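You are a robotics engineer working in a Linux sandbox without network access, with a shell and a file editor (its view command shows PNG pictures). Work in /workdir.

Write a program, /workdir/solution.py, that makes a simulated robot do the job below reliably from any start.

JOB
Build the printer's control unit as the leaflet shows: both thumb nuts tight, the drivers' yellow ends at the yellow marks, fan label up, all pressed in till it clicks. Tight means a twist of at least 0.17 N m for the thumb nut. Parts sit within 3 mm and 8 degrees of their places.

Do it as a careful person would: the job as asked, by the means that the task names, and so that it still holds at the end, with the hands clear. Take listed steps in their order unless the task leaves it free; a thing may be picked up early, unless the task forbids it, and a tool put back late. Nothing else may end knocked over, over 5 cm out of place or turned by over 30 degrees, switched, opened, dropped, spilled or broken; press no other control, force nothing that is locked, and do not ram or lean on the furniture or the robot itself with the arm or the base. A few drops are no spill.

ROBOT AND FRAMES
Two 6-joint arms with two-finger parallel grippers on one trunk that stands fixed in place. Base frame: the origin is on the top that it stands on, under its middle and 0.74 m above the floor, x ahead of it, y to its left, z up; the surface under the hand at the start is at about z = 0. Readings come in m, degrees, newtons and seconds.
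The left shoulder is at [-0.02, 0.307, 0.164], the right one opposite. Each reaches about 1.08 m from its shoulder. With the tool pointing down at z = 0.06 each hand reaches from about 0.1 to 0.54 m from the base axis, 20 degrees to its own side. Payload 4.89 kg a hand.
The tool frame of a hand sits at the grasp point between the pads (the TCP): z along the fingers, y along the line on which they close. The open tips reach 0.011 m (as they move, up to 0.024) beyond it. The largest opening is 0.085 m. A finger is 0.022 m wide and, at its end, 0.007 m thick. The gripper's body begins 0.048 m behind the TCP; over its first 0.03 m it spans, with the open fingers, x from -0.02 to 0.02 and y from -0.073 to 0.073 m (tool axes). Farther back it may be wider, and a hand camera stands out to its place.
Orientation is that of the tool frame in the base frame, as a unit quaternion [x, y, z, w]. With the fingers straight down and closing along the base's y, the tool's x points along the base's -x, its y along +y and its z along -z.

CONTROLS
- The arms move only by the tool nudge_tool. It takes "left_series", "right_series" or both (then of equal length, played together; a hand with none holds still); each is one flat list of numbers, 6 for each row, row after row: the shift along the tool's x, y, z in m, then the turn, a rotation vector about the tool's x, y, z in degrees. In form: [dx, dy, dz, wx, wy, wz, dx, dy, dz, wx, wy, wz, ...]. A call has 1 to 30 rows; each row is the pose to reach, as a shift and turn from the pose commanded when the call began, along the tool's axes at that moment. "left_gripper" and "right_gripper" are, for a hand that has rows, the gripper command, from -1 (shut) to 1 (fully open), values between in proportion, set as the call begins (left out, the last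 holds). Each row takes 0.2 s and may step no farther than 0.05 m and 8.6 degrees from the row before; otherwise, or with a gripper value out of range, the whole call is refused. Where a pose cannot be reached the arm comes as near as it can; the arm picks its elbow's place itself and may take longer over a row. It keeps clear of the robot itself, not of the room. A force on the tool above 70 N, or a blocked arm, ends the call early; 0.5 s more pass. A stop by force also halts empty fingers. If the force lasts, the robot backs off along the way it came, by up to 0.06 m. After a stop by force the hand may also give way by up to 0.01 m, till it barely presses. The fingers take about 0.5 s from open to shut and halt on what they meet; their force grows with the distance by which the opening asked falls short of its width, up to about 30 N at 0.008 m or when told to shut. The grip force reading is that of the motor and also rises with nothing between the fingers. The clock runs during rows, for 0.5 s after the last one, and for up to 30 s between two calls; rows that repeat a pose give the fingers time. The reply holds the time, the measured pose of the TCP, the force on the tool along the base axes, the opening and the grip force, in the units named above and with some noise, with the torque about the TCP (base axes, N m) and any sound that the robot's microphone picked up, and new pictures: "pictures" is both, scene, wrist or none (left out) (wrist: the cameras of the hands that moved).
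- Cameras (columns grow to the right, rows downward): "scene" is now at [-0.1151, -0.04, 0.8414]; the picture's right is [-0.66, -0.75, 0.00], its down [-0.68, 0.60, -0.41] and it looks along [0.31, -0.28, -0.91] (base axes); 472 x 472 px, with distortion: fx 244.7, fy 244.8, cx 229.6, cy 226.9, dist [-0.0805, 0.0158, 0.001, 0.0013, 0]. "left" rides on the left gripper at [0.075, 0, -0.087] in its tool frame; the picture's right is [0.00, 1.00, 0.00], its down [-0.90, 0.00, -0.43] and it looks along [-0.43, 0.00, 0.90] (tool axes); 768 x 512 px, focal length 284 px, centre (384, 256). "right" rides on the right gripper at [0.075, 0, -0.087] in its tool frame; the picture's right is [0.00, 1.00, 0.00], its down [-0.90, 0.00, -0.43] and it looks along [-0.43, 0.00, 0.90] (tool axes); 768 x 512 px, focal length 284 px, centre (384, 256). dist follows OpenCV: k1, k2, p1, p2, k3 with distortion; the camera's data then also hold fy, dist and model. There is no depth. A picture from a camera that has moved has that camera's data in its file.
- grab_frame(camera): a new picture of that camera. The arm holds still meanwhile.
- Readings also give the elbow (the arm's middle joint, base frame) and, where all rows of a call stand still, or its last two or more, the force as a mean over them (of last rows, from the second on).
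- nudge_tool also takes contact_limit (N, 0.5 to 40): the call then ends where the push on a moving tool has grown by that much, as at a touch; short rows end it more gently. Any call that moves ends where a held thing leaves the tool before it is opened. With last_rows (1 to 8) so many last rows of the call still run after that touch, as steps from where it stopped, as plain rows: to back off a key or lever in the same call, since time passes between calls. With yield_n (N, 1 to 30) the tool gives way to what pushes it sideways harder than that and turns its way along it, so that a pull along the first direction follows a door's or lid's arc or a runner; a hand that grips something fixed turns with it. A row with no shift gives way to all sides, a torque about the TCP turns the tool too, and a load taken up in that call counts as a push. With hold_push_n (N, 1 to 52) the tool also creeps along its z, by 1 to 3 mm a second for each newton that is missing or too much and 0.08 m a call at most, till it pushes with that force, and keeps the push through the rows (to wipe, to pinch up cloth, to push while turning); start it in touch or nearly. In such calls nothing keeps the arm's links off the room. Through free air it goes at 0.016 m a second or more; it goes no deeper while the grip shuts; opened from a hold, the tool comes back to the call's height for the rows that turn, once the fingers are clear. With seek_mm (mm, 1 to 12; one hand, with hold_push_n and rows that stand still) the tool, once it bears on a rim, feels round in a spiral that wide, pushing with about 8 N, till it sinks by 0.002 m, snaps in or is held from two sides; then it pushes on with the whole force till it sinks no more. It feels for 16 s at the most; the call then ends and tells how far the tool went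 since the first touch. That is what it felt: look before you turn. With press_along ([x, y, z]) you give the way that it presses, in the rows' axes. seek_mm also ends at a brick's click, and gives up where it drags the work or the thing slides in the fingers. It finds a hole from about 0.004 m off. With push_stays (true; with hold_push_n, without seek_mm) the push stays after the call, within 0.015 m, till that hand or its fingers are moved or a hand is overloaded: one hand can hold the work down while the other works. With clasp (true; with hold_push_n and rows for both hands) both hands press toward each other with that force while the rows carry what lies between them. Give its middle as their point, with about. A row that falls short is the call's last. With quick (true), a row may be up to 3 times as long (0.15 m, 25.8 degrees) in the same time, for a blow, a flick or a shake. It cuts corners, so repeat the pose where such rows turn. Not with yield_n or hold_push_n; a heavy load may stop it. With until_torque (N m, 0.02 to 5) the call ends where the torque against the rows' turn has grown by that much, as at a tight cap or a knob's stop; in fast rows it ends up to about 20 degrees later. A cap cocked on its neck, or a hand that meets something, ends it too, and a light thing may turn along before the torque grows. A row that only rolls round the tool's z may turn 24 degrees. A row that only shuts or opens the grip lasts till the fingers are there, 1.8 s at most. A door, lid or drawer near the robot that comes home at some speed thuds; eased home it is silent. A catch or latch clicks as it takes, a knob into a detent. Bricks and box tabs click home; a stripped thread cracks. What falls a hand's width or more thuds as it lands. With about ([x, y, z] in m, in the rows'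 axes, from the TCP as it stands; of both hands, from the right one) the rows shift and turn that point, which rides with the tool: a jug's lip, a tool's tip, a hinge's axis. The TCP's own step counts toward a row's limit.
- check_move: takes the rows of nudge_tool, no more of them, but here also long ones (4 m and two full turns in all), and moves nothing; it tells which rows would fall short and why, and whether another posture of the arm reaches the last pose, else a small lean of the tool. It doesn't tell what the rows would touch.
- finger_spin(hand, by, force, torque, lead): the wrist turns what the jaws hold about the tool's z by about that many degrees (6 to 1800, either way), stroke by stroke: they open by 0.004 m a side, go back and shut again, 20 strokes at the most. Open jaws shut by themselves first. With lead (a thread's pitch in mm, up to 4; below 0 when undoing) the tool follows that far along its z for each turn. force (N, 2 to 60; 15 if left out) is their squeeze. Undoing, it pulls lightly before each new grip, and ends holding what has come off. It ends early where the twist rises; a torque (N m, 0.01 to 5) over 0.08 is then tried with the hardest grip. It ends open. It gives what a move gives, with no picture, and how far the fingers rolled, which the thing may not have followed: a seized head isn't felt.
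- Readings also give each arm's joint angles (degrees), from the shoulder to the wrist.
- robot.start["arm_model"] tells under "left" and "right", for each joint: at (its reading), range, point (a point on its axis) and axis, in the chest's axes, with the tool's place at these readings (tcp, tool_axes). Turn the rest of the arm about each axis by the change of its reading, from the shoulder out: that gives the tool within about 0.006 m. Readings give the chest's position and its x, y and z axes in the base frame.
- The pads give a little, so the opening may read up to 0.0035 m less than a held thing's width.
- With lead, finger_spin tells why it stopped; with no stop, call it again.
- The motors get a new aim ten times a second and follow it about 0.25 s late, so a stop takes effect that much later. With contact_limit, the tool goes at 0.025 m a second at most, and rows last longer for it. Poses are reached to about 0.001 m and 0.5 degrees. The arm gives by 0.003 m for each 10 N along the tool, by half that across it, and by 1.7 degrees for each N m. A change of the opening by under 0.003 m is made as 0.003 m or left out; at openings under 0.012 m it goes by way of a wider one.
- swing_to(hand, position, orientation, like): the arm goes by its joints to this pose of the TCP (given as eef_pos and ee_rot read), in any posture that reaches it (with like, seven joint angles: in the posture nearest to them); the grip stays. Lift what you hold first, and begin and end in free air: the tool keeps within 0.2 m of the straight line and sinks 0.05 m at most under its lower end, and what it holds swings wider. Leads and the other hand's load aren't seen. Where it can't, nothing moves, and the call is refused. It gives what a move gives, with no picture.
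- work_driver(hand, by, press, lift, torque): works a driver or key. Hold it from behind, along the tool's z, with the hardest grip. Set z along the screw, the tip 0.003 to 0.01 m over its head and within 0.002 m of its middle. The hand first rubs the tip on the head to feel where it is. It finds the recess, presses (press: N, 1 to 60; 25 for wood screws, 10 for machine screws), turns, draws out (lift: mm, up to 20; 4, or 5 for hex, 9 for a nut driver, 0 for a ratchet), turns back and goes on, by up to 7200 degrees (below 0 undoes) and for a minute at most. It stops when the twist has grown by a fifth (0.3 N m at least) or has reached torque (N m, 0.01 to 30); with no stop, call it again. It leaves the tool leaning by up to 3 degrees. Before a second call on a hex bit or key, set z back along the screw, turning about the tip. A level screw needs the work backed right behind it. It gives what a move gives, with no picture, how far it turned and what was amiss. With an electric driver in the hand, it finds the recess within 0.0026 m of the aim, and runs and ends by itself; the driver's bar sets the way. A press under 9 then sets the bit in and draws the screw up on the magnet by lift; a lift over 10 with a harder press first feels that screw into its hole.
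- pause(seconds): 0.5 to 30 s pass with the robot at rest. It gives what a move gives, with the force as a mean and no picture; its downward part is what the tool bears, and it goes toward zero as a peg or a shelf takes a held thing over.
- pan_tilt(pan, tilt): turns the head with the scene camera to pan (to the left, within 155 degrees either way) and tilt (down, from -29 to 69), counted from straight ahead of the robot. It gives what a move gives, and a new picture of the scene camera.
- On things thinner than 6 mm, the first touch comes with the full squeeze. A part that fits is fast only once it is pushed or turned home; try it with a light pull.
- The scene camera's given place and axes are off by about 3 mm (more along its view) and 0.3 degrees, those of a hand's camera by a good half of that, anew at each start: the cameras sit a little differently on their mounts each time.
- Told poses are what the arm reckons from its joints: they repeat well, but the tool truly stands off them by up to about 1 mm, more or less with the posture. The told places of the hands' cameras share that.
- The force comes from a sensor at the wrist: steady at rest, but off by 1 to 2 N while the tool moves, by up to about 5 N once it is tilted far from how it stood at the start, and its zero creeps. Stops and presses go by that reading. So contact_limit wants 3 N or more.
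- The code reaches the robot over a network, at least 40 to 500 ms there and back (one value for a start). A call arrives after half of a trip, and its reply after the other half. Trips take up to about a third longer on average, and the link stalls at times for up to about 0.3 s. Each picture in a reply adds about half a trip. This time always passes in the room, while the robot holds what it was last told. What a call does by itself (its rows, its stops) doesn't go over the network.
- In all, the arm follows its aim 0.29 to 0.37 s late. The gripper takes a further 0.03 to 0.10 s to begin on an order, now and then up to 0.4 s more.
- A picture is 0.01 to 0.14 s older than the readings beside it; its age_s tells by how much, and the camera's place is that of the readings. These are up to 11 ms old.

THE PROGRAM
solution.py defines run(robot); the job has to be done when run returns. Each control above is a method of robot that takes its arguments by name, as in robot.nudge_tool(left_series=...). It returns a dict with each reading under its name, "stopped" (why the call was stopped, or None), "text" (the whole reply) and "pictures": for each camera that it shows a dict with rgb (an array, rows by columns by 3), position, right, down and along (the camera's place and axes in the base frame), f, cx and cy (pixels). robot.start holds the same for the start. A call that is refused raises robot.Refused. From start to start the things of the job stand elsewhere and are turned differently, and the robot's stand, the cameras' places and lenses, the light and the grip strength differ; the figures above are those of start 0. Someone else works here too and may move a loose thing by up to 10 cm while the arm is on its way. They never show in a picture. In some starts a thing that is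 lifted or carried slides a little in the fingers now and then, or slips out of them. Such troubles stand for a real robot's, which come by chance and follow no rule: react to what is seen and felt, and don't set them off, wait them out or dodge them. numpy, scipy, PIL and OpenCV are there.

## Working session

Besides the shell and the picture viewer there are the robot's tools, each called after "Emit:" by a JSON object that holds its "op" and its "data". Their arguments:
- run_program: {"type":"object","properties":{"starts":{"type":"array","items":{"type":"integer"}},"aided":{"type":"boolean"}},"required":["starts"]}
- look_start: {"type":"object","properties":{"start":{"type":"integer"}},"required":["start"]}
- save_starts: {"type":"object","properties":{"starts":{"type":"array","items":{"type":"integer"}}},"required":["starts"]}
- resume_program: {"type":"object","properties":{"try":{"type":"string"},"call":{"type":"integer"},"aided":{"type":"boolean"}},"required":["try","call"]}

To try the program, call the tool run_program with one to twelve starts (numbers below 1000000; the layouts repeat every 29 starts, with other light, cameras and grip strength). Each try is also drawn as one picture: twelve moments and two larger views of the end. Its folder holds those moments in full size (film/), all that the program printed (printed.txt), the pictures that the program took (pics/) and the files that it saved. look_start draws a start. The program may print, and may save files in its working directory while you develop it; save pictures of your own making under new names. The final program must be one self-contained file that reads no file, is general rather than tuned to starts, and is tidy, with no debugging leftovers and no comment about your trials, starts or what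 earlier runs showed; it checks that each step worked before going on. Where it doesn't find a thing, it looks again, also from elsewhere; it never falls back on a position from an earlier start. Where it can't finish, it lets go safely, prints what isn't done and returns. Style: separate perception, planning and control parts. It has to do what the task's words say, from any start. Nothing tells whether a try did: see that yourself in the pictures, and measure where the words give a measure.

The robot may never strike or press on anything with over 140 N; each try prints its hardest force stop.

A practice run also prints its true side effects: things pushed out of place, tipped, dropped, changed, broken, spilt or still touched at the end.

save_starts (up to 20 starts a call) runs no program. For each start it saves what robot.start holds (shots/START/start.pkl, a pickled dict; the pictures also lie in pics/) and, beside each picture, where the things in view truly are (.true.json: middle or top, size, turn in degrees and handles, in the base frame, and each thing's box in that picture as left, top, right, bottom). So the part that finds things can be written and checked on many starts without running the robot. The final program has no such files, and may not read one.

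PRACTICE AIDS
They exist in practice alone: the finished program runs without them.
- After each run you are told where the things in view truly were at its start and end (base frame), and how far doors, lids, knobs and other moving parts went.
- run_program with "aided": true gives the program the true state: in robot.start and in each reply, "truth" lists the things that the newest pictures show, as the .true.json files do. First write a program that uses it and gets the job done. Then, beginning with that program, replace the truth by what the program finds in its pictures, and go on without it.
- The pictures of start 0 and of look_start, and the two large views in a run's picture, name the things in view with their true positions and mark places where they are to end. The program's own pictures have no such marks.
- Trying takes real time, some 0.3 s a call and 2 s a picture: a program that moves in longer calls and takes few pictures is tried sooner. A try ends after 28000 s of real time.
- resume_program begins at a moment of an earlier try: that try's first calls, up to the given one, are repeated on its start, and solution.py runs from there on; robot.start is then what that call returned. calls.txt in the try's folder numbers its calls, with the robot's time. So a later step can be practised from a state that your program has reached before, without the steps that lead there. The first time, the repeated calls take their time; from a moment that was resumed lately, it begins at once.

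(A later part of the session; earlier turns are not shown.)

```bash
cd /workdir; cat dev/t122.py; echo -----; cat dev/rp.py; echo ----; cat dev/t124.py; echo ----; cat dev/t114.py; ls; ls runs 2>/dev/null | tail -20
```

```text
exec(open('/workdir/dev/rp.py').read())
cv2.setNumThreads(1); ims=[]
NOM=pose((0.075,0,-0.087),axes_from(unit(np.array([-0.43,0,0.9])),np.array([-0.9,0,-0.43])))
for r in RUNS('025'):
    M=metas(r); P=[m for m in M if m['tag']=='pic']
    for h in ('left','right'):
        Q=[m for m in P if m['hand']==h and m['gap']>0.084]
        used=inverse(Q[0]['tool'])@Q[0]['eye']; out=[]
        for m in Q[:60:8]:
            d=json.load(open(m['file']+'.json')); d['rgb']=cv2.imread(m['file']+'.png')[...,::-1].copy()
            p=Picture.from_reply(d); told=inverse(m['tool'])@p.eye
            p.usable = ~p.covered_by(linkage_shape(m['gap']), m['tool'] @ SIDEWAYS, 0)
            pads,l=fit_pose(pads_shape(m['gap']), [p], m['tool'] @ FACE_ON, freedoms(m['tool'][:3, :3], (2, 2, 2), (0, 0, 0)), (3, 2, 1))
            mount=FACE_ON @ inverse(pads) @ p.eye
            out.append(f'{np.round((mount-told)[:3,3]*1e3,1)}{l:.2f}')
        print(r[-3:],h[0],'used',np.round((used-told)[:3,3]*1e3,1),'|',' '.join(out).replace('  ',' '))
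-----
# replay of the pictures of a run
exec(open('/workdir/dev/lib.py').read())
KINDS['fuse stand']=STAND
def metas(run):
    out=[]
    with open(f'/workdir/runs/{run}/meta.pkl','rb') as f:
        while True:
            try: out.append(pickle.load(f))
            except EOFError: break
    hand={m['n']:m['hand'] for m in out if m['tag']=='pic'}; pm={m['n']:m for m in out if m['tag']=='pic'}
    files=sorted((f[:-5] for f in glob.glob(f'/workdir/runs/{run}/pics/*.json') if not f.split('/')[-1].startswith('000')),key=lambda f:int(f.split('/')[-1].split('_')[0])); base={}; i=0
    for m in out:
        if m['tag']=='pic' and m['n'] not in base:
            j=i
            while j<len(files) and np.linalg.norm(np.array(json.load(open(files[j]+'.json'))['position'])-m['eye'][:3,3])>0.009: j+=1
            if j<len(files): base[m['n']]=files[j]; i=j+1
    for m in out: m['run']=run; m['hand']=hand.get(m['n']); m['file']=base.get(m['n'])
    out=[m for m in out if m['file']]
    if int(run[:3])<=18:
        mount={}
        for h in ('left','right'):
            m=next(m for m in out if m['tag']=='pic' and m['hand']==h); p=pic(m); mount[h]=HandCamera(p,m['tool'],m['gap']).mount
        for m in out: m['eye']=pm[m['n']]['tool']@mount[m['hand']]; m['gap']=pm[m['n']]['gap']
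    else:
        for m in out: m['gap']=pm[m['n']]['gap']
    return out
class _B: pass
def pic(m):
    base=m['file']
    d=json.load(open(base+'.json')); rgb=cv2.imread(base+'.png')[...,::-1].copy()
    p=Picture(rgb,m['eye'],d['f'],np.array((d['cx'],d['cy']))-0.5,cv2.imdecode(np.frombuffer(m['usable'],np.uint8),0)>0)
    p.balance=_B(); p.balance.cast=m['cast']; return p
def sheet(ims,n,name='a'):
    ims=list(ims)
    while len(ims)%n: ims.append(np.zeros_like(ims[0]))
    cv2.imwrite(f'/workdir/v/{name}.png',np.vstack([np.hstack(ims[i:i+n]) for i in range(0,len(ims),n)])[...,::-1])
def rel(a,b):
    d=inverse(a)@b; return f'{np.round(d[:3,3]*1e3,1)} {np.round(Rotation.from_matrix(d[:3,:3]).as_rotvec(degrees=True),1)}'
RUNS=lambda n: sorted(os.path.basename(r) for r in glob.glob(f'/workdir/runs/{n}_start*'))
----
exec(open('/workdir/dev/rp.py').read())
cv2.setNumThreads(1)
S=start(0); BASES=[Chain(h,S).shoulder for h in ('left','right')]
def scene_from(run,lo,hi,done):
    M=metas(run); P=[pic(m) for m in M if m['tag']=='pic' and lo<=m['n']<=hi]
    sc=Scene(BASES); sc.done=[LEAFLET[i] for i in done]; ok=sc.remap(P); return sc,P
def show(sc,marks=()):
    sv=sc.survey; taken=~sv.free[:OVERHANG].all(0)&sv.seen&sv.stock
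    im=np.dstack([taken*255,np.clip(sc.clutter/0.1,0,1)*200,(~sv.seen)*120]).astype(np.uint8)
    im=cv2.resize(im,None,fx=3,fy=3,interpolation=cv2.INTER_NEAREST)
    for p in marks: c=(np.array(p[:2])-MAP_LOW)/MAP_CELL*3; cv2.circle(im,(int(c[1]),int(c[0])),7,(255,255,255),1)
    return im[150:800,100:1350]
if __name__=='__main__':
    sc,P=scene_from('025_start201',16,28,[]); H=sc.survey.hints(BOARD); print(len(P),H); a=show(sc,H)
    sc2,P2=scene_from('025_start174',338,350,range(12)); H=sc2.survey.hints(TERMINAL); print(len(P2),H,[(t.kind.name,t.centre) for t in sc2.loose]); b=show(sc2,H)
    cv2.imwrite('/workdir/v/a.png',np.vstack([a,b])[...,::-1])
    sheet([cv2.resize(np.where(p.usable[...,None],p.rgb,p.rgb//3),(512,341)) for p in P[:3]+P2[-4:-1]],3,'b')
----
# rebuild a scene from the pictures of a run: scene_at(run, lo, hi, done)
exec(open('/workdir/dev/rp.py').read())
cv2.setNumThreads(1)
class FA:
    def __init__(s,name,S):
        s.name=name; s.chain=Chain(name,S); s.park_joints=np.array(Arm.PARKED[name])*DEG; s.park_pose=s.chain.tool(s.park_joints); s.parked=np.vstack(s.chain.spheres(s.park_joints)); s.aim=s.park_pose; s.joints=s.park_joints
def scene_at(run,lo,hi,done):
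    S=start(0); arms=[FA('left',S),FA('right',S)]; arms[0].other,arms[1].other=arms[1],arms[0]
    M=metas(run); ms=[m for m in M if m['tag']=='pic' and lo<=m['n']<=hi]; sc=Scene([a.chain.shoulder for a in arms]); sc.done=[LEAFLET[i] for i in done]
    sc.remap([pic(m) for m in ms[:9]])
    for m in ms[9:]: sc.learn(pic(m))
    return sc,arms,M
def why(P,arm,tool,gap):
    low,high=(arm.chain.solve(shifted(tool,UP*l),6*DEG) for l in (0,0.07))
    if low is None or high is None: return 'IK'
    sp=arm.chain.spheres(low); return f'work {P.terrain.room_at_work(tool,gap):.4f} links {P.terrain.room_for_links(sp):.3f} robot {min(robot_room(s,arm.other.parked) for s in (sp,arm.chain.spheres(high))):.3f}'
def legs(P,transfer):
    arm, grasp, terrain = transfer.arm, transfer.grasp, P.whole_terrain
    pick, place = P.thing.frame @ grasp.frame, transfer.target @ grasp.frame
    view, empty = lookout(pick, terrain), hand_points(FULL_GAP)
    L = ((arm.park_pose, backed_off(place, P.kind), empty), (arm.aim, view, empty),(view, backed_off(pick, P.kind), hand_points(grasp.width + 2 * SIDE_ROOM)),(pick, place, hand_points(grasp.width, apply(inverse(grasp.frame), P.outline))))
    return arm.name[0]+''.join(str(int(bool(plan_route(arm.chain, a, b, terrain, p, arm.other.parked,P.margin)))) for a,b,p in L)
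dev
pics
runs
shots
solution.py
src
src_v1
start0
v
020_start150
021_start19
022_start19
023_start145
023_start147
023_start149
023_start153
024_start149
024_start150
024_start153
025_start174
025_start178
025_start183
025_start184
025_start186
025_start189
025_start193
025_start196
025_start199
025_start201
```

```bash
cd /workdir; cat src/10_geometry.py | sed -n 1,141p; grep -n "class Kind" -A62 src/20_models.py
```

```text
import functools
import itertools
import re
from collections import Counter, namedtuple

import cv2
import numpy as np
from scipy import ndimage
from scipy.spatial.transform import Rotation

MM = 1e-3
DEG = np.pi / 180
UP = np.array([0.0, 0.0, 1.0])


# =============================================================================
# Geometry: poses are 4 x 4 matrices, lengths are metres, angles radians
# =============================================================================

def unit(v):
    return np.asarray(v, float) / np.linalg.norm(v)


def pose(position=(0, 0, 0), rotation=None):
    out = np.eye(4)
    out[:3, 3] = position
    if rotation is not None:
        out[:3, :3] = rotation
    return out


def turn(axis, angle):
    """Rotation about the x (0), y (1) or z (2) axis."""
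    out, i, j = np.eye(3), (axis + 1) % 3, (axis + 2) % 3
    out[i, i] = out[j, j] = np.cos(angle)
    out[j, i] = np.sin(angle)
    out[i, j] = -out[j, i]
    return out


def flat_pose(x, y, z, yaw):
    return pose((x, y, z), turn(2, yaw))


def yaw_of(frame):
    return np.arctan2(frame[1, 0], frame[0, 0])


def wrap(angle):
    return (angle + np.pi) % (2 * np.pi) - np.pi


def inverse(frame):
    return pose(-frame[:3, :3].T @ frame[:3, 3], frame[:3, :3].T)


def apply(frame, points):
    return np.asarray(points) @ frame[:3, :3].T + frame[:3, 3]


def shifted(frame, offset):
    return pose(frame[:3, 3] + offset, frame[:3, :3])


def axes_from(z, y):
    z = unit(z)
    y = unit(y - z * np.dot(y, z))
    return np.column_stack([np.cross(y, z), y, z])


def angle_between(a, b):
    return np.arccos(np.clip((np.trace(a[:3, :3].T @ b[:3, :3]) - 1) / 2, -1, 1))


def distance(a, b):
    return np.linalg.norm(a[:3, 3] - b[:3, 3])


def twisted(frame, twist, centre):
    """The frame shifted by twist[:3] and turned by twist[3:] about a point."""
    rotation = Rotation.from_rotvec(twist[3:]).as_matrix()
    return pose(centre - rotation @ centre + twist[:3], rotation) @ frame


Piece = namedtuple('Piece', 'material outline z0 z1')


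def block(material, x, y, width, depth, z0, z1):
    """An upright box; all measures in mm."""
    corners = np.array([(-1, -1), (1, -1), (1, 1), (-1, 1)]) * (width / 2, depth / 2)
    return [Piece(material, (corners + (x, y)) * MM, z0 * MM, z1 * MM)]


def rod(material, x, y, radius, z0, z1, sides=12):
    """An upright round or hexagonal rod; all measures in mm."""
    angles = np.arange(sides) * 2 * np.pi / sides
    corners = radius * np.column_stack([np.cos(angles), np.sin(angles)])
    return [Piece(material, (corners + (x, y)) * MM, z0 * MM, z1 * MM)]


def socket(material, x, y, width, depth, z0, z1, wall):
    """Four walls round an opening; all measures in mm."""
    pieces = block(material + ' floor', x, y, width - 2 * wall, depth - 2 * wall, z0, z0 + 0.3)
    for side in (-1, 1):
        pieces += block(material, x + side * (width - wall) / 2, y, wall, depth, z0, z1)
        pieces += block(material, x, y + side * (depth - wall) / 2, width - 2 * wall, wall, z0, z1)
    return pieces


class Shape:
    """Upright prisms. Faces of one material that look the same way share a shade."""

    def __init__(self, pieces):
        self.pieces = pieces
        vertices, normals, outlines, shade_of, shades = [], [], [], [], {}
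        for piece in pieces:
            n, first = len(piece.outline), len(vertices)
            vertices += [(x, y, z) for z in (piece.z0, piece.z1) for x, y in piece.outline]
            faces = [(range(n, 2 * n), UP)]
            if piece.z1 - piece.z0 > 0.35 * MM:
                faces.append((range(n), -UP))
                for i in range(n):
                    j = (i + 1) % n
                    dx, dy = piece.outline[j] - piece.outline[i]
                    faces.append(((i, j, n + j, n + i), unit((dy, -dx, 0))))
            for corners, normal in faces:
                key = piece.material, tuple(np.round(normal * 2.2).astype(int))
                shade_of.append(shades.setdefault(key, len(shades) + 1))
                outlines.append(first + np.array(corners))
                normals.append(normal)
        self.vertices, self.normals, self.shade_of = np.array(vertices), np.array(normals), np.array(shade_of)
        most = max(map(len, outlines))
        self.faces = np.array([outline.take(range(most), mode='clip') for outline in outlines])
        self.anchors = self.vertices[self.faces[:, 0]]
        self.materials = np.array(['open'] + [material.split()[0] for material, _ in shades])
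        self.lettered = np.uint8([False] + ['lettering' in material for material, _ in shades])
        self.low, self.high = self.vertices.min(0), self.vertices.max(0)
        self.centre = (self.low + self.high) / 2
        self.radius = np.linalg.norm(self.high - self.low) / 2
        volumes = [cv2.contourArea(np.float32(p.outline / MM)) * (p.z1 - p.z0) for p in pieces]
        self.mass_centre = np.average([(*p.outline.mean(0), (p.z0 + p.z1) / 2) for p in pieces], 0, volumes)
183:class Kind:
184-    """A kind of part; it looks the same in `symmetry` turns about its z."""
185-
186-    def __init__(self, name, colour, pieces, grips=(), symmetry=1, fit=None, lying=(), marks=None):
187-        self.name, self.colour, self.shape, self.handles, self.fit = name, colour, Shape(pieces), grips, fit
188-        self.marks = Shape(marks) if marks else self.shape
189-        size = self.shape.high - self.shape.low
190-        self.is_large, self.is_squat = self.shape.radius > 40 * MM, size[2] < 0.8 * min(size[:2])
191-        self.twins = [flat_pose(0, 0, 0, 2 * np.pi * i / symmetry) for i in range(symmetry)]
192-        self.rests = []
193-        for rest in resting_poses(self.shape, lying):
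194-            if all((rest @ twin)[2, :3] @ other[2, :3] < 0.95 for twin in self.twins for other in self.rests):
195-                self.rests.append(rest)
196-        if self.is_large and self.is_squat:
197-            del self.rests[1:]
198-        self.firm_rests = [rest for rest in self.rests if stands_firmly(self.shape, rest)]
199-
200-    def rest_of(self, frame):
201-        """The resting pose that is most like a pose on the table."""
202-        return max((rest @ twin for rest in self.rests for twin in self.twins),
203-                   key=lambda rest: round(rest[2, :3] @ frame[2, :3], 3))
204-
205-    def nearest_twin(self, frame, other):
206-        return min((frame @ twin for twin in self.twins), key=lambda twin: angle_between(twin, other))
207-
208-    def settled(self, frame):
209-        """The pose that a part comes to rest in when it is let go on the table like this."""
210-        toppling = Rotation.align_vectors([UP], [frame[:3, :3] @ self.rest_of(frame)[2, :3]])[0].as_matrix()
211-        return shifted(grounded(self.shape, toppling @ frame[:3, :3]), apply(frame, self.shape.mass_centre) * (1, 1, 0))
212-
213-
214-BOARD = Kind('board', 'pcb', board_pieces(), handles('yx', 2.5, -3.1, 34, 16, 12, 27.7), 1, fit(13, 3, 13, 27.7))
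215-NUT = Kind('thumb nut', 'brass', nut_pieces(), handles('x', 0, 0, 23.6, 23.6, 8.5, 18), 12, fit(11, 7, 10.3, 18))
216-DRIVER = Kind('driver', 'navy', driver_pieces(),
217-              handles('x', 0, 2.5, 12, 12, 9.6, 23.6) + handles('y', 0, 0, 15.2, 20.7, 5.9, 9.6),
218-              1, fit(5.9, 3.7, 10, 23.6))
219-RADIO = Kind('radio', 'black', radio_pieces(),
220-             handles('xy', 0, 0, 16.9, 19.5, 10.3, 19.3) + handles('x', 0, 0, 24, 21, 5.9, 10.3),
221-             2, fit(5.9, 3.7, 10.6, 19.3, 13.5, tap=7), [(0, 100)])
222-RELAY = Kind('relay', 'white', relay_pieces(), handles('xy', 0, 0, 19.6, 15.7, 8.1, 24),
223-             2, fit(5.9, 3.7, 9, 24, tap=7))
224-TERMINAL = Kind('terminal block', 'green', terminal_pieces(), handles('xy', 0, 0, 18.6, 12.6, 7, 20.8),
225-                2, fit(7, 4.4, 9.5, 21.2))
226-FUSES = RED_FUSE, BLUE_FUSE = [
227-    Kind(colour + ' fuse', colour, fuse_pieces(colour), handles('xy', 0, 0, 5, 18.8, 6.8, 19),
228-         2, fit(6.8, 4.2, 8, 19, tap=7)) for colour in ('red', 'blue')]
229-BRIDGE = Kind('fan bridge', 'orange', bridge_pieces(),
230-              handles('x', 0, 0, 52, 24, 42, 54) + handles('y', 0, -62, 52, 4, 8.3, 42)
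231-              + handles('y', 0, 62, 52, 4, 8.3, 42), 2, fit(8.3, 4.8, 12, 54, 34))
232-FAN = Kind('fan', 'black', fan_pieces(), handles('xy', 0, 0, 50, 50, 0, 15), 4, fit(10, 6, 3, 15, 42))
233-STAND = Kind('fuse stand', 'steel', stand_pieces(), symmetry=2)
234-HOLDERS = [pose(np.array([x, 0, 5.2]) * MM) for x in HOLDER_XS]
235-
236-
237-class Step:
238-    """A part and its seat on the chassis, given in the frame of the seated board (mm)."""
239-
240-    def __init__(self, kind, x, y, z):
241-        self.kind, self.seat = kind, BOARD_ON_CHASSIS @ pose(np.array([x, y, z]) * MM)
242-
243-
244-LEAFLET = ([Step(BOARD, 0, 0, 0)] + [Step(NUT, x, y, BOARD_TOP) for x, y in STUDS]
245-           + [Step(DRIVER, x, 31, SOCKET_TOP - 5.9) for x in DRIVER_XS]
```

```bash
cd /workdir; grep -rl "check_move" runs/*/calls.log runs/*/printed.txt dev/*.py 2>/dev/null | head; for f in $(grep -rl "fall short" runs/*/ 2>/dev/null --include=*.txt --include=*.log| head -3); do echo $f; grep -h "fall short" $f | cut -c1-600 | sort | uniq -c | sort -rn | head -5; done; grep -h -i "out of reach\|robot's body" runs/025_*/calls.log | cut -c1-260 | sed 's/[0-9.]\+/N/g' | sort | uniq -c | sort -rn | head
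```

```text
runs/017_start4/calls.log
runs/021_start19/calls.log
runs/022_start19/calls.log
dev/x1.py
dev/x10.py
dev/x12.py
dev/x13.py
dev/x4.py
runs/017_start4/calls.log
      3     right hand would fall short: row 9, 10, 11, 12 (row 9: the arm would meet the robot's body; short by 0.05 m and 1.0 degrees; no clear posture reaches the last pose from here)
      2     right hand would fall short: row 9, 10, 11, 12 (row 9: the arm would meet the robot's body; short by 0.043 m and 0.0 degrees; no clear posture reaches the last pose from here)
      2     right hand would fall short: row 8, 9, 10, 11, 12 (row 8: the arm would meet the robot's body; short by 0.003 m and 3.0 degrees; no clear posture reaches the last pose from here)
      2     right hand would fall short: row 7, 8, 9, 10, 11, 12 (row 7: the arm would meet the robot's body; short by 0.01 m and 8.0 degrees; no clear posture reaches the last pose from here; it does with the tool turned by [0.0, 30.0, 0.0] degrees about the base axes)
      2     right hand would fall short: row 6, 7, 8, 9, 10, 11, 12 (row 6: the arm would meet the robot's body; short by 0.014 m and 8.0 degrees; no clear posture reaches the last pose from here)
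runs/021_start19/calls.log
      3     left hand would fall short: row 23, 24, 25, 26, 27, 28, 29, 30 (row 23: the arm would meet the robot's body; short by 0.007 m and 1.0 degrees; no clear posture reaches the last pose from here)
      2     right hand would fall short: row 24, 25, 26, 27, 28, 29, 30 (row 24: the arm would meet the robot's body; short by 0.004 m and 1.0 degrees; no clear posture reaches the last pose from here)
      2     right hand would fall short: row 23, 24, 25, 26, 27, 28, 29, 30 (row 23: the arm would meet the robot's body; short by 0.004 m and 1.0 degrees; no clear posture reaches the last pose from here)
      2     right hand would fall short: row 22, 23, 24, 25, 26, 27, 28, 29, 30 (row 22: the arm would meet the robot's body; short by 0.008 m and 1.0 degrees; no clear posture reaches the last pose from here)
      2     right hand would fall short: row 21, 22, 23, 24, 25, 26, 27, 28, 29, 30 (row 21: the arm would meet the robot's body; short by 0.006 m and 1.0 degrees; no clear posture reaches the last pose from here)
runs/022_start19/calls.log
      2     left hand would fall short: row 16, 17, 18, 19, 20, 21, 22, 23, 24, 25, 26, 27, 28 (row 16: the arm would meet the robot's body; short by 0.008 m and 0.0 degrees; no clear posture reaches the last pose from here)
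      1     left hand would fall short: row 26, 27, 28 (row 26: the arm would meet the other arm; short by 0.004 m and 0.0 degrees; no clear posture reaches the last pose from here; it does with the tool turned by [0.0, 14.0, 5.0] degrees about the base axes)
      1     left hand would fall short: row 25, 26, 27, 28 (row 25: the arm would meet the other arm; short by 0.013 m and 0.0 degrees; no clear posture reaches the last pose from here; it does with the tool turned by [-15.0, 0.0, 0.0] degrees about the base axes)
      1     left hand would fall short: row 25, 26, 27, 28 (row 25: the arm would meet the other arm; short by 0.006 m and 0.0 degrees; no clear posture reaches the last pose from here; it does with the tool turned by [-15.0, 0.0, 0.0] degrees about the base axes)
      1     left hand would fall short: row 24, 25, 26, 27, 28 (row 24: the arm would meet the other arm; short by 0.01 m and 0.0 degrees; no clear posture reaches the last pose from here; it does with the tool turned by [-30.0, 0.0, 0.0] degrees about the base axes)
     17     right hand out of reach, approached as far as the arm can: row N (row N: the arm would meet the robot's body; short by N m and N degrees)
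     10     left hand out of reach, approached as far as the arm can: row N (row N: the arm would meet the robot's body; short by N m and N degrees)
```

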